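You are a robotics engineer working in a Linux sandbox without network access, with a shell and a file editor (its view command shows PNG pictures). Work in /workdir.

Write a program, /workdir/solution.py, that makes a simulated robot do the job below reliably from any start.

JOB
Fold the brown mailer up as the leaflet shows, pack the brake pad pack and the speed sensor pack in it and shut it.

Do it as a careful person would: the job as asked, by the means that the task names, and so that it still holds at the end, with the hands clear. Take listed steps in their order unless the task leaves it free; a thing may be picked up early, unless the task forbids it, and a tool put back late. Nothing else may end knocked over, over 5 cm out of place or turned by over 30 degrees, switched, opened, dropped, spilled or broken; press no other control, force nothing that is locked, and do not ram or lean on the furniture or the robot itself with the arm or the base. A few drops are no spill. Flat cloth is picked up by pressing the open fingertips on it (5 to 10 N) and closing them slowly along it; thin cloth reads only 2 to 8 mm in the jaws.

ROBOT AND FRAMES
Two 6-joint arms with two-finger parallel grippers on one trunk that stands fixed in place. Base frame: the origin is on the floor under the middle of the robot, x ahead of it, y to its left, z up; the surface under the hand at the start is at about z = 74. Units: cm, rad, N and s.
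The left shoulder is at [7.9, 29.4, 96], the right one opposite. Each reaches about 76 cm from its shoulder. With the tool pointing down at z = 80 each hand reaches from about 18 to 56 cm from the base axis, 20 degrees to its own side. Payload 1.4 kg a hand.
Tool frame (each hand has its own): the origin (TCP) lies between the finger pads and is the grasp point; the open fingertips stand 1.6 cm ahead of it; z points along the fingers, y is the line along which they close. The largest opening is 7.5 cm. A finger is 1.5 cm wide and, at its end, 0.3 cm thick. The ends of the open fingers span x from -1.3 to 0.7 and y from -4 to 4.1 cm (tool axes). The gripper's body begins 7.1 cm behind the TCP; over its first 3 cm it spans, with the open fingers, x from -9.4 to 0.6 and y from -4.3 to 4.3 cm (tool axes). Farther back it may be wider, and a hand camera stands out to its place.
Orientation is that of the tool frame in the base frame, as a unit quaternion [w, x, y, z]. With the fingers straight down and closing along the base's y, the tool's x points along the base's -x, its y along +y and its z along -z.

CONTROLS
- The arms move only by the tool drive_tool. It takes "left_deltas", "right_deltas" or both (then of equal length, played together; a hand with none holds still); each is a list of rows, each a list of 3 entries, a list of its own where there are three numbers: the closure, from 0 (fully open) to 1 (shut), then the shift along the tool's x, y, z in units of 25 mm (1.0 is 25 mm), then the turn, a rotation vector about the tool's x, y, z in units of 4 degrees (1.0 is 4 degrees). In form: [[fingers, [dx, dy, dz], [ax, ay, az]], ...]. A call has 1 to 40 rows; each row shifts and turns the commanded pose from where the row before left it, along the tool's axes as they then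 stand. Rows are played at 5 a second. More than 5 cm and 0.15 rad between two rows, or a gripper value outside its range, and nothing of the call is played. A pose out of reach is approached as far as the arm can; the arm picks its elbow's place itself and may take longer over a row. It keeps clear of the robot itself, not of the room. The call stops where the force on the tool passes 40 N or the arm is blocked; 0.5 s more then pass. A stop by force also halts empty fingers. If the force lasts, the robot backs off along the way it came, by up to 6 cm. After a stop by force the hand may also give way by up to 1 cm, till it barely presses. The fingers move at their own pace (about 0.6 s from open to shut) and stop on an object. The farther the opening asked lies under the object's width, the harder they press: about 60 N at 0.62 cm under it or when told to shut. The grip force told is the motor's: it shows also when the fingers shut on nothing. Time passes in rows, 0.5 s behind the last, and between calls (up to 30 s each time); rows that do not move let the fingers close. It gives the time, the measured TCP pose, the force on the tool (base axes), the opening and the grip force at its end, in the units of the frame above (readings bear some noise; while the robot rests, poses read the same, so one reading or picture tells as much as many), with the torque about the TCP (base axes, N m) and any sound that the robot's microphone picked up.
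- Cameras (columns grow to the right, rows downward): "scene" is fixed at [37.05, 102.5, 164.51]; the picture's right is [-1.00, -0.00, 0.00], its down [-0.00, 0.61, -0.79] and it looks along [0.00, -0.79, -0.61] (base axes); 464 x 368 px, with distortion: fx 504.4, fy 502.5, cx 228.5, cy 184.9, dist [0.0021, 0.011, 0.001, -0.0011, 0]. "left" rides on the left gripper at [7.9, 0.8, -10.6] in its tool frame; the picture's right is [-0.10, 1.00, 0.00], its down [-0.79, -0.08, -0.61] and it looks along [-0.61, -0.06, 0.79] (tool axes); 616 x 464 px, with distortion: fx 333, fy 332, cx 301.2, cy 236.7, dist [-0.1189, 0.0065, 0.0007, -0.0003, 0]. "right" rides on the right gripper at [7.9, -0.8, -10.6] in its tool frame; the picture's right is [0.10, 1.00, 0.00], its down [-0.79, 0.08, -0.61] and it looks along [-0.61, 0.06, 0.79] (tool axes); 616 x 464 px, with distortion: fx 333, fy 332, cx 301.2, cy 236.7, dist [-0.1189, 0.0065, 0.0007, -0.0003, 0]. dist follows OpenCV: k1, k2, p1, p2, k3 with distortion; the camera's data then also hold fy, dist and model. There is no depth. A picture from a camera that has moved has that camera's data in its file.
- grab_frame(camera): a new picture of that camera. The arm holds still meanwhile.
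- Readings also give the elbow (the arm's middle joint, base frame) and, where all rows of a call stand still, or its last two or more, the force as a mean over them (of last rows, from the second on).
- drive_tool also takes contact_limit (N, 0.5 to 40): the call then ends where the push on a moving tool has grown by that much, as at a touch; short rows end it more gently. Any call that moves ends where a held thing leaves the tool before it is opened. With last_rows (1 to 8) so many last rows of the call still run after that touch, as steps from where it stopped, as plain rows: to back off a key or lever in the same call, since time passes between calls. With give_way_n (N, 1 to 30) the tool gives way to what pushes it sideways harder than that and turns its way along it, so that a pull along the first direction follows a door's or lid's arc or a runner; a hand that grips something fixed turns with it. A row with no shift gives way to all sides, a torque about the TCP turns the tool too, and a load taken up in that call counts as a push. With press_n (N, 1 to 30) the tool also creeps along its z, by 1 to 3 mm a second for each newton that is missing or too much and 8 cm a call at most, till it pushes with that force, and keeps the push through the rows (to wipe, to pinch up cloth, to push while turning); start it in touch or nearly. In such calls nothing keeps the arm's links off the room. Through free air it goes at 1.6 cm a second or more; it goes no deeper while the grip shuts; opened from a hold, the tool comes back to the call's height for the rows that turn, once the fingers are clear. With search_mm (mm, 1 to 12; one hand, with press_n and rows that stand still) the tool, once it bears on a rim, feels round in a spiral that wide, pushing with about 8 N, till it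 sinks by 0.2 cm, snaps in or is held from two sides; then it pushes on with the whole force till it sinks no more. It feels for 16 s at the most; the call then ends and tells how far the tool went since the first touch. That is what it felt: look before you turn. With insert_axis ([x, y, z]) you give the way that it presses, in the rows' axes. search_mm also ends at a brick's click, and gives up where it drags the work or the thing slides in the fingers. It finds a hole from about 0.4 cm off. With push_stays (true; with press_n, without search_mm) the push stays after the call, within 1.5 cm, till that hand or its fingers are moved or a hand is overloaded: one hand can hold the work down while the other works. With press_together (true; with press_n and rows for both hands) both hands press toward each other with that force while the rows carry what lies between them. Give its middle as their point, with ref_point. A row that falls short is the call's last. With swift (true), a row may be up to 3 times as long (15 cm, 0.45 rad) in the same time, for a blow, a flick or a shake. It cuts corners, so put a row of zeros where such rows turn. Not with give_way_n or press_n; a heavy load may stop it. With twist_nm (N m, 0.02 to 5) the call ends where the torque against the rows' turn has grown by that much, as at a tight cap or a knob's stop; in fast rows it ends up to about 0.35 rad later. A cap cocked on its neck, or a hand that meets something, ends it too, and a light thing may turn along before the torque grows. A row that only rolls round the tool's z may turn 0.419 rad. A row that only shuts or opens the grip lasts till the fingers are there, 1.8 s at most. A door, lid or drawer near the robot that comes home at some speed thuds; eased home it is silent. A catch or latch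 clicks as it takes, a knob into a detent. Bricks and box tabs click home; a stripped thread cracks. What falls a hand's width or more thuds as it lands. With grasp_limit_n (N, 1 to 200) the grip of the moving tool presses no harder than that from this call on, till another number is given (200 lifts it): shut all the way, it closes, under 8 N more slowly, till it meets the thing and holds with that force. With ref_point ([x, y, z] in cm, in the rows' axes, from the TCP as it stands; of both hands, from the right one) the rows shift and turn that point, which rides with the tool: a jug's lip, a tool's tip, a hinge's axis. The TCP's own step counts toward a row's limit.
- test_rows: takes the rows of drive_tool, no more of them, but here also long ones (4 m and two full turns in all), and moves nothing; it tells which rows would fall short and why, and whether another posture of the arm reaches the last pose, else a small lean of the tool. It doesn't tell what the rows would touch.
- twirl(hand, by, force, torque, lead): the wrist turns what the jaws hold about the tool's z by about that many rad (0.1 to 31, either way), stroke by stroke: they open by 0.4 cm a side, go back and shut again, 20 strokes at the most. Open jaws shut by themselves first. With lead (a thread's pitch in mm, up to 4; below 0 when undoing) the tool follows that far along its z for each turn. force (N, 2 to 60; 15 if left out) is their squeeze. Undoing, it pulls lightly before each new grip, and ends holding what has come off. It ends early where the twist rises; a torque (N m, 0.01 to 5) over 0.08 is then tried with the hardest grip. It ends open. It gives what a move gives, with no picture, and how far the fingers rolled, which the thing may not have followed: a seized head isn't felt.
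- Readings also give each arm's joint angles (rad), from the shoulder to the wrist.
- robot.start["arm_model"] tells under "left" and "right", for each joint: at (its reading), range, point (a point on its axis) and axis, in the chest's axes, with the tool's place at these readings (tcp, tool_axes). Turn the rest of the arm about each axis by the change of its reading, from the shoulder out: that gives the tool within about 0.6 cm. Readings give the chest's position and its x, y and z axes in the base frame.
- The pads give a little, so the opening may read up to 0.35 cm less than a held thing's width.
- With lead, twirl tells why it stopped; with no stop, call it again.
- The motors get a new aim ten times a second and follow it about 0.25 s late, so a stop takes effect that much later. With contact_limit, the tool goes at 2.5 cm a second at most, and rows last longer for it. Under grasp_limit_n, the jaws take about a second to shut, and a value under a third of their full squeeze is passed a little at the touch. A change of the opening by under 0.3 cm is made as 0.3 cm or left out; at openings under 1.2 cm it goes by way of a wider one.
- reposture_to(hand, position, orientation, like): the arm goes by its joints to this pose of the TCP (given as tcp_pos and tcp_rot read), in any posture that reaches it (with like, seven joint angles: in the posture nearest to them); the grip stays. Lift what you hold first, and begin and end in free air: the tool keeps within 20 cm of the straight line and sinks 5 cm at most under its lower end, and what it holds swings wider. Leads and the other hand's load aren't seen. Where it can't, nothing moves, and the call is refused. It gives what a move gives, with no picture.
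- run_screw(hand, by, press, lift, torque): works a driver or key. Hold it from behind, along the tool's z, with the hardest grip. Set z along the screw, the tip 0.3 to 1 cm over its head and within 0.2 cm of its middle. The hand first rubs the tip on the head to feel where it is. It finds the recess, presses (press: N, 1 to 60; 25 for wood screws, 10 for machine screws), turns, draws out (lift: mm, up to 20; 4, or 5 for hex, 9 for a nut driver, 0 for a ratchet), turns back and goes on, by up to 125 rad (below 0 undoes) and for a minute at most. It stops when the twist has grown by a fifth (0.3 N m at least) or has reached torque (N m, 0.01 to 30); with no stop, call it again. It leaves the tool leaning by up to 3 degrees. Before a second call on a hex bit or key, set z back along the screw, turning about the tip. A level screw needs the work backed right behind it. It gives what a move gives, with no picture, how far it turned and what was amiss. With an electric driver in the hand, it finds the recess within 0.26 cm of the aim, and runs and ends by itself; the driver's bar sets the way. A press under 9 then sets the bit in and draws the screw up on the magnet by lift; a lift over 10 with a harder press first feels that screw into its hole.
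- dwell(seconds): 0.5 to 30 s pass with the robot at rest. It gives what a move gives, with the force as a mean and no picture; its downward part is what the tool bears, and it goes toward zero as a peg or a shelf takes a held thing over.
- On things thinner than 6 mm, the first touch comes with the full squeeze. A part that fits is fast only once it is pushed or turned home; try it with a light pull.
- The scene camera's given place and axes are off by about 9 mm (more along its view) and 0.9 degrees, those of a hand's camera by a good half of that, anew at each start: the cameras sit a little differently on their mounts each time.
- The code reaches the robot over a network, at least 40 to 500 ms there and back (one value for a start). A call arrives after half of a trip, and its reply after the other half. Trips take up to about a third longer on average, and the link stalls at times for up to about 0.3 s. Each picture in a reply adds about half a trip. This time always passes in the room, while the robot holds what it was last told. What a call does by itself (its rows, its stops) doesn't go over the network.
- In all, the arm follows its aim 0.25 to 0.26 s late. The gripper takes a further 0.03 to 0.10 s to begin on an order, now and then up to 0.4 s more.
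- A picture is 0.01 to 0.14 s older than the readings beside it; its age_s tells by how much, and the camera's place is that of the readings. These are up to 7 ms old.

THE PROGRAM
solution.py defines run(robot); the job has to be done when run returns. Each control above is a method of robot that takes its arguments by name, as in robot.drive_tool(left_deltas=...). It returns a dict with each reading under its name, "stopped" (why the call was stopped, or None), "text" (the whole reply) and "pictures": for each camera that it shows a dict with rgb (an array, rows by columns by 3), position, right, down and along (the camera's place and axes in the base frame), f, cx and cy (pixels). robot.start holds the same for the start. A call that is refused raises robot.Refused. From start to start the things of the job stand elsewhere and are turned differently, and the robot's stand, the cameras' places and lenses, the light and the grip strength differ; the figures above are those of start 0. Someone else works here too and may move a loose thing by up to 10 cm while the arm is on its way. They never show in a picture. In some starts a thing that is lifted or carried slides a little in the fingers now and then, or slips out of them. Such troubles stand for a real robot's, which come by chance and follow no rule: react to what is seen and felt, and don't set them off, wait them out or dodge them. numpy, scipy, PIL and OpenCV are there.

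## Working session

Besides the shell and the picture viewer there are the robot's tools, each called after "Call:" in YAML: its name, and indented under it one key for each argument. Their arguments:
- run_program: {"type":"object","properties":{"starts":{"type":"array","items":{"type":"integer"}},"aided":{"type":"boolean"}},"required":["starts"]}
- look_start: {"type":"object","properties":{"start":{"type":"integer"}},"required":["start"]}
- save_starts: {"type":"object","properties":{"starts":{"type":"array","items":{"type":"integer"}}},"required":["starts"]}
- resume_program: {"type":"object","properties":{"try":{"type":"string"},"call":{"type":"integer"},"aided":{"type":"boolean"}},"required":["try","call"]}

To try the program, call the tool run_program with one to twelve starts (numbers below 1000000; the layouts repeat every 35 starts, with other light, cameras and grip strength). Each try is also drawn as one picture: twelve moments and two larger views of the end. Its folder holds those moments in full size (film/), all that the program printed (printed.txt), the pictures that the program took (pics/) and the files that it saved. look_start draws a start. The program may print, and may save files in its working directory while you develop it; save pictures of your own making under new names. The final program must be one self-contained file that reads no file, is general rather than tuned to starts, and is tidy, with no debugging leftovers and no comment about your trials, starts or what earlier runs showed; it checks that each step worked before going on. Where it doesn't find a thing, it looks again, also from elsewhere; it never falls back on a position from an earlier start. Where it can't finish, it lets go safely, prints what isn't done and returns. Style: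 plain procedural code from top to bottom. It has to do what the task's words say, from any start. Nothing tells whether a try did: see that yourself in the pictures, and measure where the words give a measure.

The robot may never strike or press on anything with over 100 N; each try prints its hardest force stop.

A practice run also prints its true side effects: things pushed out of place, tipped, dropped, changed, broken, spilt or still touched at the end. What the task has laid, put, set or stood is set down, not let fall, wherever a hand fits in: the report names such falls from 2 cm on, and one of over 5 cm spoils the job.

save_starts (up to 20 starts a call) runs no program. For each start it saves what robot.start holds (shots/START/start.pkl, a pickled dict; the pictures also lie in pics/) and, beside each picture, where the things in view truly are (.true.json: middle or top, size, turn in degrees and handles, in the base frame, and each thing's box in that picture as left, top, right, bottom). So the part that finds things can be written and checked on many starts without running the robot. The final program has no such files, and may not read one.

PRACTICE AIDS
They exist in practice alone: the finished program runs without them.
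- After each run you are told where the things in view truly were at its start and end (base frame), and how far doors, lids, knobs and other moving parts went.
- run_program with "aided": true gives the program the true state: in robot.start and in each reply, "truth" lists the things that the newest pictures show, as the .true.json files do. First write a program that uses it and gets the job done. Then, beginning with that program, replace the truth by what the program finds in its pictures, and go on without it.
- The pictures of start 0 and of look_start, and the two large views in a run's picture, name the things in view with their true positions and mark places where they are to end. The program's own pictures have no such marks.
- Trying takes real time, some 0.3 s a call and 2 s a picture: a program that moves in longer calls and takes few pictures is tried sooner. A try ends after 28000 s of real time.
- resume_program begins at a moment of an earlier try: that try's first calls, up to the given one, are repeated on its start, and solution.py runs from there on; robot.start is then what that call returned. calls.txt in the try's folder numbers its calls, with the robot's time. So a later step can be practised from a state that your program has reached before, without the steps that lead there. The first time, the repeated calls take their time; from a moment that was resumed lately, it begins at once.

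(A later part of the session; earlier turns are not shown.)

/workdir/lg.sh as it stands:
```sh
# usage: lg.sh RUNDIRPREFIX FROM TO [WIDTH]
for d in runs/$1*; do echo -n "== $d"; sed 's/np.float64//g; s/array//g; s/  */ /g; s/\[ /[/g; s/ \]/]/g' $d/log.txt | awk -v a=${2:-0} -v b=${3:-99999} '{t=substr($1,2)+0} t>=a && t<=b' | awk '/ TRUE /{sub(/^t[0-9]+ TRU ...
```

```bash
cd /workdir; cat src/f_cam.py src/x_dev.py
```

```text
# ---------------------------------------------------------------- cameras

BRAKE, SENSOR = "brake pad pack", "speed sensor pack"
PACKS = {BRAKE: np.array([7.5, 4.8, 1.7]), SENSOR: np.array([8.5, 4.5, 1.7])}


def project(view, points):
    d = (np.asarray(points, float) - view["p"]) @ view["R"]
    depth = np.maximum(d[..., 2], 1e-3)
    x, y = d[..., 0] / depth, d[..., 1] / depth
    k1, k2, p1, p2 = view["dist"][:4]
    r2 = np.minimum(x * x + y * y, 2.6)
    k = 1 + k1 * r2 + k2 * r2 * r2
    u = view["f"] * (x * k + 2 * p1 * x * y + p2 * (r2 + 2 * x * x)) + view["cx"]
    v = view["fy"] * (y * k + p1 * (r2 + 2 * y * y) + 2 * p2 * x * y) + view["cy"]
    return np.clip(np.stack([u, v], -1), -1e4, 1e4)


def rays_through(view, uv):
    """The rays through pixels, in the camera's axes."""
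    lens = np.array([[view["f"], 0, view["cx"]], [0, view["fy"], view["cy"]], [0, 0, 1.0]])
    flat = cv2.undistortPoints(np.asarray(uv, float).reshape(-1, 1, 2), lens, view["dist"])[:, 0]
    return np.c_[flat, np.ones(len(flat))]


def sample(image, uv, outside=0.0):
    uv = np.asarray(uv, np.float32)
    if not uv.size:
        return uv[..., 0]
    return cv2.remap(image, uv[..., 0], uv[..., 1], cv2.INTER_LINEAR, borderValue=outside).reshape(uv.shape[:-1])


def mount(hand, errors):
    """The hand camera's place and axes in the tool frame."""
    along = unit([-0.609, -0.059 * SIDE[hand], 0.791])
    R = frame(along, [-0.097 * SIDE[hand], 0.995, 0.0])
    return np.array([7.9, 0.8 * SIDE[hand], -10.6]) + errors[6:9], spin(errors[9:12]) @ R


def camera_pose(view, errors):
    p, R = true_pose(view["hand"], view["q"], view["lag"], errors)
    at, axes = mount(view["hand"], errors)
    return p + R @ at, R @ axes


def arms_in(view):
    """Where the hand's own fingers and the other arm hide things in a picture."""
    hand, other = view["hand"], S[OTHER[view["hand"]]]
    at, axes = mount(hand, S[hand]["errors"])
    p, R = forward(hand, view["q"])
    own = (dict(view, p=p + R @ at, R=R @ axes), *arm_balls(hand, view["q"], view["opening"]), 0.3, LIMBS[:3])
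    others = (view, *arm_balls(OTHER[hand], other["q"] + deflection(other["q"], other["errors"]), other["opening"]), 1.0, LIMBS)
    mask, angles = np.zeros(view["layers"].shape[1:], np.uint8), np.arange(8) * np.pi / 4
    for eye, centres, radii, margin, limbs in (own, others):
        ring = np.c_[np.cos(angles), np.sin(angles)] @ eye["R"][:, :2].T
        for limb in limbs:
            limb = limb[(centres[limb] - eye["p"]) @ eye["R"][:, 2] > 3]
            if len(limb):
                uv = project(eye, centres[limb, None] + (radii[limb, None, None] + margin) * ring)
                cv2.fillConvexPoly(mask, cv2.convexHull(uv.reshape(-1, 2).astype(np.int32)), 1)
    return mask


def view_of(hand, picture):
    """A picture as layers of light, yellow and red, with the arm's posture and what the arms hide."""
    arm = S[hand]
    image = np.log(cv2.GaussianBlur(np.asarray(picture["rgb"], np.float32), (0, 0), 0.7) + 8)
    view = {"hand": hand, "q": arm["q"], "lag": arm["lag"], "opening": arm["opening"],
            "layers": np.stack([image.mean(2), image[..., 1] - image[..., 2], image[..., 0] - image[..., 1]]),
            "f": picture["f"], "fy": picture.get("fy", picture["f"]), "cx": picture["cx"], "cy": picture["cy"],
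            "dist": np.array(picture.get("dist", [0.0] * 5), float)}
    coarse = view["layers"][:, ::4, ::4]
    arm["whites"].append(np.median(coarse[:, coarse[0] >= np.percentile(coarse[0], 85)], axis=1))
    view["p"], view["R"] = camera_pose(view, arm["errors"])
    view["hidden"] = arms_in(view)
    return developed(view)


def developed(view):
    """Sets a view's colours against the table's white, and marks where it shows card."""
    whites = np.array(S[view["hand"]]["whites"])
    white = np.median(whites[whites[:, 0] > whites[:, 0].max() - 0.4], axis=0)
    light, yellow, red = view["layers"] - white[:, None, None]
    card = np.clip(yellow / 0.3, 0, 1) * ((red > -0.03) & (red < 0.65))
    paints = {BRAKE: opened((red - yellow > 0.33) & (light > -1.8), 2), SENSOR: opened((yellow < -0.25) & (red < -0.1), 2)}
    hidden = np.any([view["hidden"]] + [hull_of(largest(grown(paint, 7))) | grown(paint, 7) for paint in paints.values()], 0)
    clear = (~hidden | (cv2.erode(card, np.ones((3, 3))) > 0.6)).astype(np.float32)
    grid = np.mgrid[4:light.shape[1]:9, 4:light.shape[0]:9].reshape(2, -1).T
    votes = np.clip(3 * sample(card, grid) - 1.5, -0.5, 0.5) * sample(clear, grid)
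    view["p"], view["R"] = camera_pose(view, S[view["hand"]]["errors"])
    return dict(view, light=light, yellow=yellow, red=red, card=card, paints=paints, clear=clear,
                rays=rays_through(view, grid[votes != 0]), votes=votes[votes != 0])


def look(hand):
    """A view from a hand's camera, once its arm is at rest."""
    for _ in range(3):
        picture = S["robot"].grab_frame(camera=hand)["pictures"][hand]
        p, R = forward(hand, S[hand]["q"])
        if np.linalg.norm(picture["position"] - p - R @ mount(hand, ERROR_MEAN)[0]) < 0.45:
            break
        wait(0.6)
    return view_of(hand, picture)


# ---------------------------------------------------------------- following the mailer in the pictures

def bounds_table():
    """The planes that bound the panels (owner, normal, limit), and points along their edges (owner, place, two normals)."""
    planes, edges = [], []
    for k, panel in enumerate(PANELS.values()):
        planes += [(k, *normal, 0, limit) for normal, limit in zip(panel["normals"], panel["limits"])]
        planes += [(k, 0, 0, 1, 2 * MID), (k, 0, 0, -1, 0)]
        for a, b, normal in zip(panel["corners"], np.roll(panel["corners"], -1, 0), panel["normals"]):
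            count = int(np.linalg.norm(b - a) / 0.7)
            edges += [(k, *(a + (b - a) * (i + 0.5) / count), MID + face * MID, *normal, 0, 0, 0, face) for i in range(count) for face in (1, -1)]
    return np.array(planes), np.array(edges)


PLANES, EDGES = bounds_table()
LINEAGE = np.eye(len(PANELS))
for _index, _panel in enumerate(PANELS.values()):
    if _panel["parent"]:
        LINEAGE[_index] += LINEAGE[list(PANELS).index(_panel["parent"])]
FOLDS = slice(3, 3 + len(PANELS))
ERRORS = {hand: slice(FOLDS.stop + k * len(ERROR_MEAN), FOLDS.stop + (k + 1) * len(ERROR_MEAN)) for k, hand in enumerate(HANDS)}
# How far joints and camera may be off in one picture alone, and how far an arm's errors may change between two looks.
JITTER = np.r_[0.001 + 0.5 * BACKLASH, [0.03] * 3, [0.0005] * 3]
DRIFT = np.r_[[0.0015] * 6, [0.0001] * 10, [0.05] * 3, [0.0001] * 3]


def placed(box, folds):
    """The panels' turns and shifts in the base frame."""
    origin, B = box_frame(box)
    places = list(folded(folds).values())[1:]
    return B @ np.array([R for R, _ in places]), origin + np.array([t for _, t in places]) @ B.T


def first_hits(eye, rays, R, t):
    """Which panel each ray from the eye meets first (-1: none), and at what multiple of its length."""
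    owner = PLANES[:, 0].astype(int)
    normals = np.einsum("pij,pj->pi", R[owner], PLANES[:, 1:4])
    slope = (normals @ rays.T + 1e-12).astype(np.float32)
    at = (PLANES[:, 4] + ((t[owner] - eye) * normals).sum(1)).astype(np.float32)[:, None] / slope
    spans = [(np.where(slope[owner == k] < 0, at[owner == k], 0).max(0), np.where(slope[owner == k] < 0, 1e9, at[owner == k]).min(0)) for k in range(len(R))]
    depth = np.array([np.where(enter < leave, enter, 1e9) for enter, leave in spans])
    return np.where(depth.min(0) < 1e9, depth.argmin(0), -1), depth.min(0)


def seen_edges(view, R, t):
    """The points of the panels' edges that should show in a picture."""
    owner = EDGES[:, 0].astype(int)
    points, side, face = np.einsum("nij,nkj->kni", R[owner], EDGES[:, 1:].reshape(-1, 3, 3))
    points = points + t[owner]
    rays, along, uv = points - view["p"], np.cross(side, face), project(view, points)
    out = np.cross(along, rays)
    keep = ((side * rays).sum(1) * (face * rays).sum(1) < 0) & (np.linalg.norm(out, axis=1) > 0.3 * np.linalg.norm(rays, axis=1))
    keep &= (rays @ view["R"][:, 2] > 3) & (sample(view["clear"], uv) > 0.9)
    out *= (np.sign((out * (side + face)).sum(1)) / np.linalg.norm(out, axis=1))[:, None]
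    owner, points, rays, along, uv, out = [a[keep] for a in (owner, points, rays, along, uv, out)]
    pixel = rays @ view["R"][:, 2:] / view["f"]
    inside = first_hits(view["p"], rays - 0.7 * pixel * out, R, t)[0]
    outside, beyond = first_hits(view["p"], rays + (3 * pixel + 0.1) * out, R, t)
    level = (np.abs((R[outside, :, 2] * R[owner, :, 2]).sum(1)) > 0.9) & (np.abs(((points - t[outside]) * R[outside, :, 2]).sum(1) - MID) < 0.6)
    keep = (inside == owner) & ((outside < 0) | (~level & ((beyond - 1) * np.linalg.norm(rays, axis=1) > -0.8)))
    across = (project(view, points + 0.01 * along) - uv)[:, ::-1] * [1, -1]
    across /= np.linalg.norm(across, axis=1)[:, None]
    gain = ((project(view, points + 0.01 * out) - uv) * across).sum(1)[:, None] / 0.01
    edges = dict(owner=owner, points=points, uv=uv, across=across * np.sign(gain), pull=out * np.abs(gain), rim=outside < 0)
    return {key: value[keep] for key, value in edges.items()}


def find_edges(view, edges, span):
    """How many pixels off its place each edge is found within a span, and how plain it is (0 to 1)."""
    steps = np.linspace(-1, 1, 33) * np.reshape(span, (-1, 1))
    half = np.maximum(1.5, np.reshape(span, (-1, 1)) / 16)
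    inner, outer = [edges["uv"][:, None] + (steps + shift)[..., None] * edges["across"][:, None] for shift in (-half, half)]
    card, clear = sample(view["card"], inner), sample(view["clear"], 2 * outer - inner) * sample(view["clear"], inner)
    rim = card - sample(view["card"], outer)
    shade = np.abs(sample(view["light"], inner) - sample(view["light"], outer)) * card * sample(view["card"], outer)
    plain = np.where(edges["rim"][:, None], rim, np.tanh(shade / 0.25)) * clear
    best = (plain * np.exp(-np.linspace(-1, 1, 33) ** 2)).argmax(1)[:, None]
    top, steps = np.take_along_axis(plain, best, 1), np.broadcast_to(steps, plain.shape)
    weight = np.maximum(plain - 0.6 * top, 1e-9) * (np.abs(steps - np.take_along_axis(steps, best, 1)) < 1.6 * half)
    return (weight * steps).sum(1) / weight.sum(1), np.clip(top[:, 0], 0, 1)


def likeness(views, box, folds, fine=True):
    """How well a state of the mailer explains some pictures."""
    R, t = placed(box, folds)
    total = 0.0
    for view in views:
        pick = slice(None, None, 1 if fine else 4)
        total += view["votes"][pick] @ (first_hits(view["p"], view["rays"][pick] @ view["R"].T, R, t)[0] >= 0)
        if fine:
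            total += (find_edges(view, seen_edges(view, R, t), 2.5)[1] - 0.4).sum()
    return total


def belief():
    return np.r_[S["box"], [S["folds"][name] for name in PANELS], S["left"]["errors"], S["right"]["errors"]]


def believe(x, spread):
    S.update(box=x[:3].copy(), folds={name: max(angle, -25 * ("ear" in name)) for name, angle in zip(PANELS, x[FOLDS])}, spread=spread)
    for hand in HANDS:
        S[hand]["errors"] = x[ERRORS[hand]].copy()


def slopes(view, errors, edges, box, R, t):
    """How the edges move in a picture with the mailer's pose, its folds and the arm's errors."""
    pull, points = edges["pull"], edges["points"]
    if "slopes" not in view:
        moved = [camera_pose(view, errors + 1e-4 * e) for e in np.eye(len(errors))]
        view["slopes"] = np.array([np.r_[p - view["p"], unspin(axes @ view["R"].T)] for p, axes in moved]).T / 1e-4
    hinges = t + np.einsum("kij,kj->ki", R, [panel["crease"] for panel in PANELS.values()])
    axes = np.einsum("kij,kj->ki", R, [panel["axis"] for panel in PANELS.values()])
    by_fold = np.einsum("nki,ki->nk", np.cross(points[:, None] - hinges, pull[:, None]), axes) * LINEAGE[edges["owner"]]
    by_heading = np.cross(points - box_frame(box)[0], pull)[:, 2]
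    return np.c_[pull[:, :2], np.radians(np.c_[by_heading, by_fold])], -np.c_[pull, np.cross(points - view["p"], pull)] @ view["slopes"]


def fit(views, start, spread):
    """Fits the mailer and the arms' errors to the edges in some pictures, from a belief and its spread.

    Gives the new belief, its spread, and the share of the mailer's outline that was found in its place.
    """
    size = len(start)
    prior = np.diag(np.r_[np.zeros(size), np.tile(JITTER, len(views))] ** 2)
    prior[:size, :size] = spread
    weights, change = np.linalg.inv(prior), np.zeros(len(prior))
    for shrink in (1, 0.55, 0.3, 0.15, 0.07, 0, 0):
        x = start + change[:size]
        R, t = placed(x[:3], dict(zip(PANELS, x[FOLDS])))
        rows = []
        for k, view in enumerate(views):
            own = slice(size + len(JITTER) * k, size + len(JITTER) * (k + 1))
            errors = x[ERRORS[view["hand"]]].copy()
            errors[:len(JITTER)] += change[own]
            view["p"], view["R"] = camera_pose(view, errors)
            edges = seen_edges(view, R, t)
            J = np.zeros((len(edges["rim"]), len(prior)))
            J[:, :FOLDS.stop], by_error = slopes(view, errors, edges, x[:3], R, t)
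            J[:, ERRORS[view["hand"]]], J[:, own] = by_error, by_error[:, :len(JITTER)]
            span = np.maximum(shrink * np.minimum(2.5 * np.sqrt(((J @ prior) * J).sum(1)), 60), 3.5)
            off, plain = find_edges(view, edges, span)
            noise = np.hypot(np.maximum(0.7, span / 4), 0.06 * np.linalg.norm(edges["pull"], axis=1)) * np.where(edges["rim"], 1, 1.8)
            rows.append(np.c_[off, noise, (plain > 0.3) & (edges["rim"] | (span < 8)), edges["rim"], J])
        rows = np.concatenate(rows)
        (off, noise, used, rim), J = rows[:, :4].T, rows[:, 4:]
        step = np.zeros(len(prior))
        for _ in range(4):
            w = used / (noise ** 2 + (off - J @ step) ** 2) / 4
            information = J.T @ (J * w[:, None]) + weights
            step = np.linalg.solve(information, J.T @ (w * off) - weights @ change)
        change += step
    found = (rim * used * (np.abs(off - J @ step) < 2 * noise)).sum()
    return start + change[:size], np.linalg.inv(information)[:size, :size], found / (rim.sum() + 10)


def loosened(stir, worked=()):
    """The belief's spread after the mailer may have been stirred, and some creases have been worked."""
    bends = [0.2 if name == "base" else stir * min(0.4 + S["folds"][name] / 8, 3) for name in PANELS]
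    spread = S["spread"] + np.diag(np.r_[stir * np.array([0.7, 0.7, 2.5]), bends, DRIFT, DRIFT] ** 2)
    for creases in worked:
        together = 10.0 * np.isin(list(PANELS), creases)
        spread[FOLDS, FOLDS] += np.outer(together, together)
    return spread


def searched(views, x):
    """The belief with the mailer wherever, near its last place, it covers the most card in some pictures."""
    x, folds = x.copy(), dict(zip(PANELS, x[FOLDS]))
    for step, reach in ((np.array([3.5, 3.5, 15]), (4, 4, 2)), (np.array([1.2, 1.2, 5]), (2, 2, 2))):
        boxes = x[:3] + step * (np.array(list(np.ndindex(*[2 * n + 1 for n in reach]))) - reach)
        x[:3] = max(boxes, key=lambda box: likeness(views, box, folds, fine=False))
    return x


def track(views, worked=None, stir=1.0):
    """Updates the belief from some pictures; each crease that was worked is sought among some angles. Says whether they fit."""
    worked = worked or {}
    start, spread = belief(), loosened(stir, worked)
    for lost in (False, True):
        if lost:
            for view in views:
                view["p"], view["R"] = camera_pose(view, S[view["hand"]]["errors"])
            start, spread = searched(views, start), loosened(2.0, worked)
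        x, after, share = fit(views, start, spread)
        if any(len(angles) for angles in worked.values()):
            folds = dict(zip(PANELS, x[FOLDS]))
            for creases, angles in worked.items():
                trials = [folds] + [dict(folds, **{name: angle for name in np.atleast_1d(creases).tolist()}) for angle in angles]
                folds = max(trials, key=lambda trial: likeness(views, x[:3], trial))
            x, after, share = fit(views, np.r_[x[:3], list(folds.values()), start[FOLDS.stop:]], spread)
        S["share"] = share
        if share > 0.6:
            believe(x, after)
            return True
    return False


FINGER_ENDS = np.array([[0.45, -3.9, TIP], [0.45, 3.9, TIP]])


def fit_fingers(hand, views):
    """Corrects the camera's place on a hand by where the open fingers end in its pictures, in which only they stay dark."""
    def ends_at(errors):
        return project(dict(views[0], **dict(zip("pR", mount(hand, errors)))), FINGER_ENDS).ravel()

    gray, ends = np.exp(np.percentile([view["light"] for view in views], 90, axis=0)).astype(np.float32), []
    for u, v in ends_at(ERROR_MEAN).reshape(2, 2).astype(int):
        patch = cv2.resize(gray[v - 55:v + 75, u - 55:u + 55], None, fx=4, fy=4)
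        ground, finger = np.percentile(patch, [70, 4])
        mask = cv2.morphologyEx((patch < finger + 0.45 * (ground - finger)).astype(np.uint8), cv2.MORPH_OPEN, np.ones((9, 9)))
        _, labels, stats, _ = cv2.connectedComponentsWithStats(mask)
        rows, columns = np.nonzero(labels == 1 + stats[1:, 4].argmax())
        ends += [u - 55.5 + (columns[rows < rows.min() + 10].mean() + 0.5) / 4, v - 55.5 + rows.min() / 4]
    errors, spread, J = S[hand]["errors"], S["spread"], np.zeros((4, len(S["spread"])))
    J[:, ERRORS[hand]] = np.array([ends_at(errors + 1e-4 * e) - ends_at(errors) for e in np.eye(len(errors))]).T / 1e-4
    gain = spread @ J.T @ np.linalg.inv(J @ spread @ J.T + 0.6 ** 2 * np.eye(4))
    believe(belief() + gain @ (ends - ends_at(errors)), spread - gain @ J @ spread)


import pickle, time, copy
np.set_printoptions(precision=1, suppress=True, linewidth=200)
NAMES={'front wall':'front','back wall':'back','lid':'lid','tuck flap':'tuck'}
for w,m in (('right','+'),('left','-')):
    NAMES.update({w+' front ear':'front ear'+m,w+' back ear':'back ear'+m,w+' lid wing':'wing'+m,w+' outer wall':'outer'+m,w+' wall top':'top'+m,w+' inner wall':'inner'+m})
DEV={'log':None,'adopt':False,'scene':False,'n':0}
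def say(*a):
    line=' '.join(str(x) for x in ('t%.0f'%S['reply']['t'],)+a)
    if DEV['log']: DEV['log'].write(line+'\n'); DEV['log'].flush()
    else: print(line)
def dev_reply(reply):
    if reply['stopped'] or 'out of reach' in reply['text']:
        say('STOP',(reply['stopped'] or '').split(';')[0][11:90],[l[-110:] for l in reply['text'].split('\n') if 'reach' in l] or '')
        if 'blocked' in (reply['stopped'] or ''):
            for h in HANDS: say('  lag',h,(100*(S[h]['aim']-S[h]['q'])).round(),forward(h,S[h]['aim'])[0]-forward(h,S[h]['q'])[0],np.array(reply[h+'_wrist_force']))
    if reply.get('heard'): say('HEARD',reply['heard'])
def ang(R): return 'tilt%.0f az%.0f'%(np.degrees(np.arccos(np.clip(-R[2,2],-1,1))),np.degrees(np.arctan2(R[1,2],R[0,2])))
def dev_plan(p):
    o=p.get('other')
    if 'reply' in S: say('plan',p['hand'],'%.2f'%p['score'],p['shift'],ang(p['axes']),'| %s %s'%(o['shift'],ang(o['axes'])) if o and 'axes' in o else '')
def dev_travel(hand,n,m):
    if m<0: say('travel',hand,n,'%.2f'%m)
def dev_note(*a): say(*a)
def dev_step(what): mark(what)
def read_truth(r):
    return {t['name'].replace('brown mailer ','').replace('brown mailer','base'):t for t in r.get('truth') or []}
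def rep(h,tag=''):
    o,B=box_frame(S['box']); a=S[h]
    say(tag,h[0],'tip',to_mailer(pose_of(h)[0]),'F',B.T@S['reply'][h+'_wrist_force'],'op',a['opening'])
def dev_stop(h,goal):
    if S.get('verbose') and S.get('only',h)==h:
        rep(h,'%s'%to_mailer(goal['tip']))
        if S['verbose']>2 and (goal.get('touch') or goal.get('grip')): peek(cams=S.get('cam',(h,)))
class Counted:
    def __init__(s,robot,n=0): s.r=robot; s.last=robot.start; s.n=n; s.start=robot.start; s.Refused=robot.Refused
    def __getattr__(s,name):
        def call(**k):
            s.n+=1
            s.last=getattr(s.r,name)(**k)
            return s.last
        return call
def snapshot(): return copy.deepcopy({k:v for k,v in S.items() if k not in('robot','reply')})
def mark(tag):
    say('MARK',tag,'call',S['robot'].n)
    pickle.dump(snapshot(),open('state_%d.pkl'%S['robot'].n,'wb'))
def run_dir(run):
    import glob
    return glob.glob('/workdir/runs/%s'%(run if isinstance(run,str) else '%03d_*'%run))[0]
def resume(robot,run,call):
    S.clear(); S.update(pickle.load(open(run_dir(run)+'/state_%d.pkl'%call,'rb')))
    S['robot']=Counted(robot,call); S['reply']=dict(robot.start); S['verbose']=0; S.pop('only',0); S.pop('cam',0); DEV['log']=open('log.txt','w')
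    old={h:S[h]['q'].copy() for h in HANDS}; wait(0.5)
    if max(np.abs(old[h]-S[h]['q']).max() for h in HANDS)>.015: say('REPLAY DIFFERS',[(S[h]['q']-old[h])*1e3 for h in HANDS])
def begin(robot):
    set_up(Counted(robot)); DEV['log']=open('log.txt','w')
CENTRES={'base':(0,0),'lid':(0,16.94),'tuck':(0,24.97),'back':(0,8.55),'front':(0,-8.5)}
for s_,m in ((1,'+'),(-1,'-')): CENTRES.update({n+m:(s_*x,y) for n,(x,y) in {'wing':(10.31,17.04),'front ear':(11.47,-8.42),'back ear':(11.47,8.45),'outer':(12.22,0),'top':(15.46,0),'inner':(18.57,0)}.items()})
def true_state(T,folds,box):
    folds=dict(folds); known={NAMES[n]:t['now'] for n,t in T.items() if n in NAMES}; folds.update(known)
    pts={NAMES.get(n,n):np.array(t['centre']) for n,t in T.items() if n in NAMES or n=='base'}
    free=[n for n in folds if n not in known]; x0=np.array([folds[n] for n in free])
    if 'base' in T: box=np.r_[T['base']['centre'][:2],box[2]+wrap(T['base']['yaw']-box[2])]
    def res(x):
        o,B=box_frame(x[:3]); pl=folded(dict(folds,**dict(zip(free,x[3:]))))
        return np.concatenate([o+B@(pl[n][0]@np.r_[CENTRES[n],MID]+pl[n][1])-p for n,p in pts.items()]+[(x[3:]-x0)*.002,(x[:3]-box)*.002])
    r=least_squares(res,np.r_[box,x0]); folds.update(zip(free,r.x[3:]))
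    if abs(folds['base'])<.8: folds['base']=0.
    return r.x[:3],folds,np.abs(r.fun).max()
def short(n): return n.replace('front ear','fe').replace('back ear','be')
def show(folds): return ' '.join('%s=%.0f'%(short(n),a) for n,a in folds.items() if abs(a)>1.5)
def peek(tag='',cams=('scene',),quiet=False):
    T={}
    for c in cams: T.update(read_truth(S['robot'].grab_frame(camera=c)))
    box,folds,e=true_state(T,S['folds'],S['box'])
    if not quiet: say('  TRUE',tag,box,show({n+'?'*(n!='base' and n not in [NAMES.get(k) for k in T]):a for n,a in folds.items() if tag or abs(a-S.get('shown',FLAT)[n])>1.5}))
    if not quiet: S['shown']={n:a if tag or abs(a-S.get('shown',FLAT)[n])>1.5 else S.get('shown',FLAT)[n] for n,a in folds.items()}
    return box,folds
_view_of=view_of
def view_of(hand,picture):
    raw=dict(hand=hand,picture=dict(picture,rgb=cv2.imencode('.png',np.asarray(picture['rgb']))[1]),arms={h:{k:S[h][k] for k in('q','lag','opening')} for h in HANDS},truth=getattr(S['robot'],'last',{}).get('truth'),t=S['reply']['t'],call=S['robot'].n)
    v=_view_of(hand,picture); v['raw']=raw; return v
def cook(raw):
    for h in HANDS: S[h].update(raw['arms'][h])
    v=_view_of(raw['hand'],dict(raw['picture'],rgb=cv2.imdecode(raw['picture']['rgb'],1))); v['raw']=raw; return v
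def compare(T,worked=()):
    if not T: return ''
    box,folds,e=true_state(T,S['folds'],S['box']); known=[NAMES[n] for n in T if n in NAMES]+['base']; wk=[n for k in worked or () for n in np.atleast_1d(k)]
    d=S['box']-box; d[2]=wrap(d[2])
    return 'err%s %s'%(d,' '.join('%s=%.0f/%.0f'%(short(n),S['folds'][n],folds[n]) for n in known if abs(S['folds'][n]-folds[n])>3 or n in wk and len(wk)<5))
_track=track
def track(views,worked=None,stir=1.0):
    before=snapshot(); t0=time.process_time(); ok=_track(views,worked,stir); T={}
    for v in views: T.update(read_truth(v['raw']))
    if DEV['scene']: T.update(read_truth(S['robot'].grab_frame(camera='scene')))
    if DEV['log']:
        for k in ('inside','apart'): before.pop(k)
        pickle.dump(dict(S=before,raws=[v['raw'] for v in views],worked=worked,stir=stir,T=T),open('obs_%04d.pkl'%S['robot'].n,'wb'))
    say(' obs%d'%S['robot'].n,''.join(v['hand'][0] for v in views),'%.2f'%S['share'],'' if ok else 'LOST',S['box'],compare(T,worked) or ' '.join('%s=%.0f'%(short(n),S['folds'][n]) for k in worked or () for n in np.atleast_1d(k)),'cpu%.0f'%(time.process_time()-t0) if time.process_time()-t0>2 else '')
    return ok
_note_pack=note_pack
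def note_pack(name,views):
    ok=_note_pack(name,views); T={}
    for v in views: T.update(read_truth(v['raw']))
    p=S['packs'].get(name)
    say(' pack',name[:5],(p['at'],round(p['yaw']),p['size'][2],round(p['miss'],2)) if ok else 'LOST',(T[name]['centre'],T[name]['yaw']) if name in T else '')
    return ok
def stages(first,last=99):
    try:
        for st in STAGES[first:last+1]:
            st(); say('DONE',st.__name__,show(S['folds'])); mark(st.__name__)
    except Hitch as e:
        say('GAVE UP',e); print('GAVE UP',e); hands_off()
    withdraw()
```

Call:
resume_program:
  try: "074_start0"
  call: 346
  aided: true

```text
start 0: the program ran to its end; ended at 799 s after 87 calls; force stops 0; side effects: none; picture: runs/079_start0/film.png
truly, at the start (base frame, cm): brown mailer middle [40.3, 8.5, 74.1], turned 168.0 degrees; brake pad pack middle [36.1, 30.3, 74.8], turned 172.0 degrees; brown mailer inside top [40.3, 8.1, 74.3], turned 168.0 degrees; speed sensor pack middle [41.0, -34.0, 74.8], turned -33.0 degrees; brown mailer lid middle [36.9, -8.1, 74.1], turned to -0.0 degrees (shut 90.0, open 0.0); brown mailer right lid wing middle [26.8, -6.1, 74.1], turned to 0.0 degrees (shut 90.0, open 0.0); brown mailer tuck flap middle [35.3, -16.0, 74.1], turned to -0.0 degrees (shut 90.0, open 0.0); brown mailer back wall middle [38.6, 0.1, 74.1], turned to -0.0 degrees (shut 90.0, open 0.0); brown mailer right front ear middle [30.8, 19.0, 74.1], turned to -0.0 degrees (shut 90.0, open 0.0); brown mailer right back ear middle [27.4, 2.5, 74.1], turned to 0.0 degrees (shut 90.0, open 0.0); brown mailer front wall middle [42.1, 16.8, 74.1], turned to 0.0 degrees (shut 90.0, open 0.0); brown mailer left lid wing middle [47.0, -10.3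, 74.1], turned to 0.0 degrees (shut 90.0, open 0.0); brown mailer right outer wall middle [28.3, 10.9, 74.1], turned to -0.0 degrees (shut 90.0, open 0.0); brown mailer right wall top middle [25.2, 11.6, 74.1], turned to -0.0 degrees (shut 90.0, open 0.0); brown mailer right inner wall middle [22.1, 12.2, 74.1], turned to 0.0 degrees (shut 90.0, open 0.0); brown mailer left back ear middle [49.9, -2.1, 74.1], turned to 0.0 degrees (shut 90.0, open 0.0)
truly, at the end (base frame, cm): brown mailer middle [42.2, 0.0, 74.1], turned -86.0 degrees; brake pad pack middle [40.2, 41.7, 74.8], turned -161.0 degrees; brown mailer inside top [42.6, 0.0, 74.3], turned -86.0 degrees; brown mailer left front ear middle [38.3, 8.6, 77.0], turned to 92.2 degrees (shut 90.0, open 0.0); brown mailer left outer wall middle [41.3, 11.5, 76.0], turned to 38.8 degrees (shut 90.0, open 0.0); brown mailer left wall top middle [41.1, 14.0, 78.0], turned to 3.4 degrees (shut 90.0, open 0.0); brown mailer left back ear middle [44.6, 9.1, 76.9], turned to 91.9 degrees (shut 90.0, open 0.0); brown mailer left inner wall middle [41.0, 16.4, 80.2], turned to 1.1 degrees (shut 90.0, open 0.0); brown mailer front wall middle [36.5, -0.5, 77.0], turned to 88.0 degrees (shut 90.0, open 0.0); brown mailer right wall top middle [42.9, -9.0, 80.0], turned to 80.5 degrees (shut 90.0, open 0.0); brown mailer left lid wing middle [46.8, 10.7, 85.5], turned to 1.0 degrees (shut 90.0, open 0.0); brown mailer right lid wing middle [47.6, -9.8, 85.5], turned to 21.4 degrees (shut 90.0, open 0.0); brown mailer right front ear middle [39.6, -9.3, 77.0], turned to 89.5 degrees (shut 90.0, open 0.0); brown mailer right inner wall middle [42.8, -8.7, 77.2], turned to 98.7 degrees (shut 90.0, open 0.0); brown mailer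 right outer wall middle [42.9, -9.4, 77.1], turned to 89.6 degrees (shut 90.0, open 0.0); brown mailer back wall middle [47.8, 0.4, 77.1], turned to 91.0 degrees (shut 90.0, open 0.0)
truly, parts that move: brown mailer lid turns from 90 (shut) to 0 (open) degrees: -0 at the start, -0.2 to -0 on the way, -0 at the end; brown mailer right lid wing turns from 90 (shut) to 0 (open) degrees: 0 at the start, -3.8 to 21.4 on the way, 21.4 at the end; brown mailer tuck flap turns from 90 (shut) to 0 (open) degrees: -0 at the start, -0 to 0.2 on the way, 0.2 at the end; brown mailer back wall turns from 90 (shut) to 0 (open) degrees: -0 at the start, -0 to 91 on the way, 91 at the end; brown mailer right front ear turns from 90 (shut) to 0 (open) degrees: -0 at the start, -0 to 92.7 on the way, 89.5 at the end; brown mailer right back ear turns from 90 (shut) to 0 (open) degrees: 0 at the start, 0 to 90.1 on the way, 89.5 at the end; brown mailer front wall turns from 90 (shut) to 0 (open) degrees: 0 at the start, 0 to 90 on the way, 88 at the end; brown mailer left lid wing turns from 90 (shut) to 0 (open) degrees: 0 at the start, 0 to 1 on the way, 1 at the end
```

```bash
cd /workdir; sh lg.sh 079 0 9999 200
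```

```text
== runs/079_start0
t707 plan right 0.83 [0. -1. 0.] tilt25 az90 | [0. 0. 0.] tilt90 az-35
t713 obs353 lr 0.88 [40.9 -0.6 270.7] err[0.1 0.2 0.] 
t718 [-8.9 5. 3.2] l tip [-9. 5. 3.4] F [0.4 1.9 -3.8] op 2.94 => [40.9 -0.8 270.7] front=86 back=58 fe+=92 be+=88 outer+?=42 inner+?=2 fe-=92 be-=91 outer-=39 top-=4
t720 [-8.9 5. 3.2] l tip [-8.9 5.1 3.3] F [-0. -0.9 2.1] op 0.19 => [41. -1.1 271.] 
t722 [-8.9 5. 3.2] l tip [-8.8 5.1 3.3] F [-2.5 -4.9 8.1] op 0.19 => [41.1 -1.2 271.5] 
t723 [-8.9 3.9 2.8] l tip [-8.9 3.7 2.6] F [3.5 3.6 8.4] op 0.19 => [41.1 -1.2 271.6] back=79
t729 obs367 r 0.82 [41.4 -0.7 271.7] err[0.3 0.5 0.] top+=1/6 
t732 [18.8 -1. 3.5] r tip [18.9 -0.8 3.5] F [2.7 0.8 3.9] op 1.98 => [41.1 -1.2 271.6] outer+=40 top+=6
t733 [17.4 -1. 5.2] r tip [17.6 -0.7 5.2] F [5.6 5.9 -6.2] op 3.97 => [41. -1.2 271.6] outer+=44
t734 [15.8 -1. 6.2] r tip [15.9 -0.9 6.1] F [3.6 6. -5.4] op 5.46 => [41. -1.2 271.5] outer+=59
t736 [13.7 -1. 6.7] r tip [13.7 -1.1 6.7] F [3.4 6.1 -5.4] op 6.63 => [40.6 -0.8 268.7] outer+=73 be-=93
t737 [11.7 -1. 6.7] r tip [11.5 -1. 7.] F [2.2 5.7 -5.1] op 7.04 => [40.1 -0.4 265.6] outer+=83 top+=8 inner+=4 be-=96
t739 [-8.9 3.6 2.5] l tip [-8.9 3. 2.3] F [-1.5 -2.7 17.4] op 0.22 => [40.1 -0.5 265.4] back?=88 lid?=-2 be-=99
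t740 [9.4 -1. 6.3] r tip [9.5 -1.1 6.2] F [4.8 1.6 6.1] op 7.04 => [40.1 -0.5 265.3] be+=90 outer+=90 top+=18 inner+=11
t742 [7.9 -1. 5.7] r tip [8.1 -1. 5.9] F [4.9 1. 5.9] op 6.42 => [40.1 -0.4 265.1] top+=38 inner+=13
t748 [7.5 -1. 5.1] r tip [7.4 -0.7 5.3] F [-0.6 1.2 9.] op 5.74 => [40.1 -0.4 265.2] lid?=-5 wing+=-4 top+=64
t753 [7.4 -1. 4.4] r tip [7.2 -0.9 4.3] F [-5.2 6.1 -2.3] op 5.08 => [40.2 -0.3 265.2] wing+=-2 top+=93 inner+=10
t758 [7.5 -1. 3.4] r tip [7.7 -0.9 3.3] F [5.7 3. -3.8] op 4.25 => [40.6 -0.5 267.5] lid?=-2 top+=99 inner+=33
t759 STOP row 2 (right hand): the held thing left the tool 
t764 STOP row 1 (right hand): the held thing left the tool 
t765 [7.9 -1. 2.4] r tip [7.5 -1.2 2.5] F [0.6 0.3 -0.5] op 3.29 => [42.2 -0.3 275.2] back?=90 fe+=90 inner+=49 be-=92
t767 [8.2 -1. 2.4] r tip [7.9 -1.2 2.5] F [6.5 -9.4 2.3] op 2.42 => [42.1 -0.3 274.9] inner+=59
t769 STOP row 4 (right hand): the held thing left the tool 
t772 [8.4 -1. 2.7] r tip [8. -0.8 3.] F [2.5 1.2 2.1] op 1.92 => [42.3 -0.1 275.1] top+=77 inner+=88
t774 STOP row 5 (right hand): the held thing left the tool 
t778 [8.7 -1. 3.] r tip [8.2 -0.8 3.5] F [1. 0.6 2.1] op 1.43 => [42.2 -0.1 274.5] back?=92 top+=74 inner+=97
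t780 [8.9 -1. 3.] r tip [8.2 -0.8 3.5] F [-1.1 0.2 4.5] op 1.18 => [42.2 -0.1 274.7] top+=70 inner+=104 M418
t782 [8.5 -1. 2.6] r tip [8. -0.9 3.1] F [0.9 -0.9 7.3] op 1.52 => [42.2 -0.1 274.6] top+=76 inner+=95
t784 [8.5 -1. 1.5] r tip [8.1 -0.5 2.6] F [1.2 -2.3 10.4] op 1.58 => [42.2 -0.1 274.6] 
t787 [9.2 -1. 1.5] r tip [8.4 -0.5 2.4] F [-2.5 -1.6 8.9] op 0.9 => [42.2 -0. 274.6] back=90 inner+=104
t789 [8.5 -1. 1.5] r tip [8.2 -1.1 1.5] F [4.9 -5.7 2.] op 1.61 => [42.2 -0. 274.6] lid?=-2 top+=79 inner+=100
t791 HEARD click, click
t791 [8.2 -1. 7.1] r tip [8.3 -0.8 7.] F [1. 1. -5.3] op 1.61
t792 [8.3 -0.8 7.] r tip [8.6 -1. 7.] F [2.1 -3. -2.8] op 1.61
t795 [8.3 -3.6 12.9] r tip [8.2 -3.3 12.9] F [1.4 0.5 -6.] op 3.5
t796 [-10.2 3.7 2.2] l tip [-9.9 4.1 2.7] F [0.1 0.1 2.9] op 0.22
t799 [-9.6 -1.5 6.] l tip [-9.3 -1.7 6.1] F [3.4 5.1 -3.4] op 3.5
```

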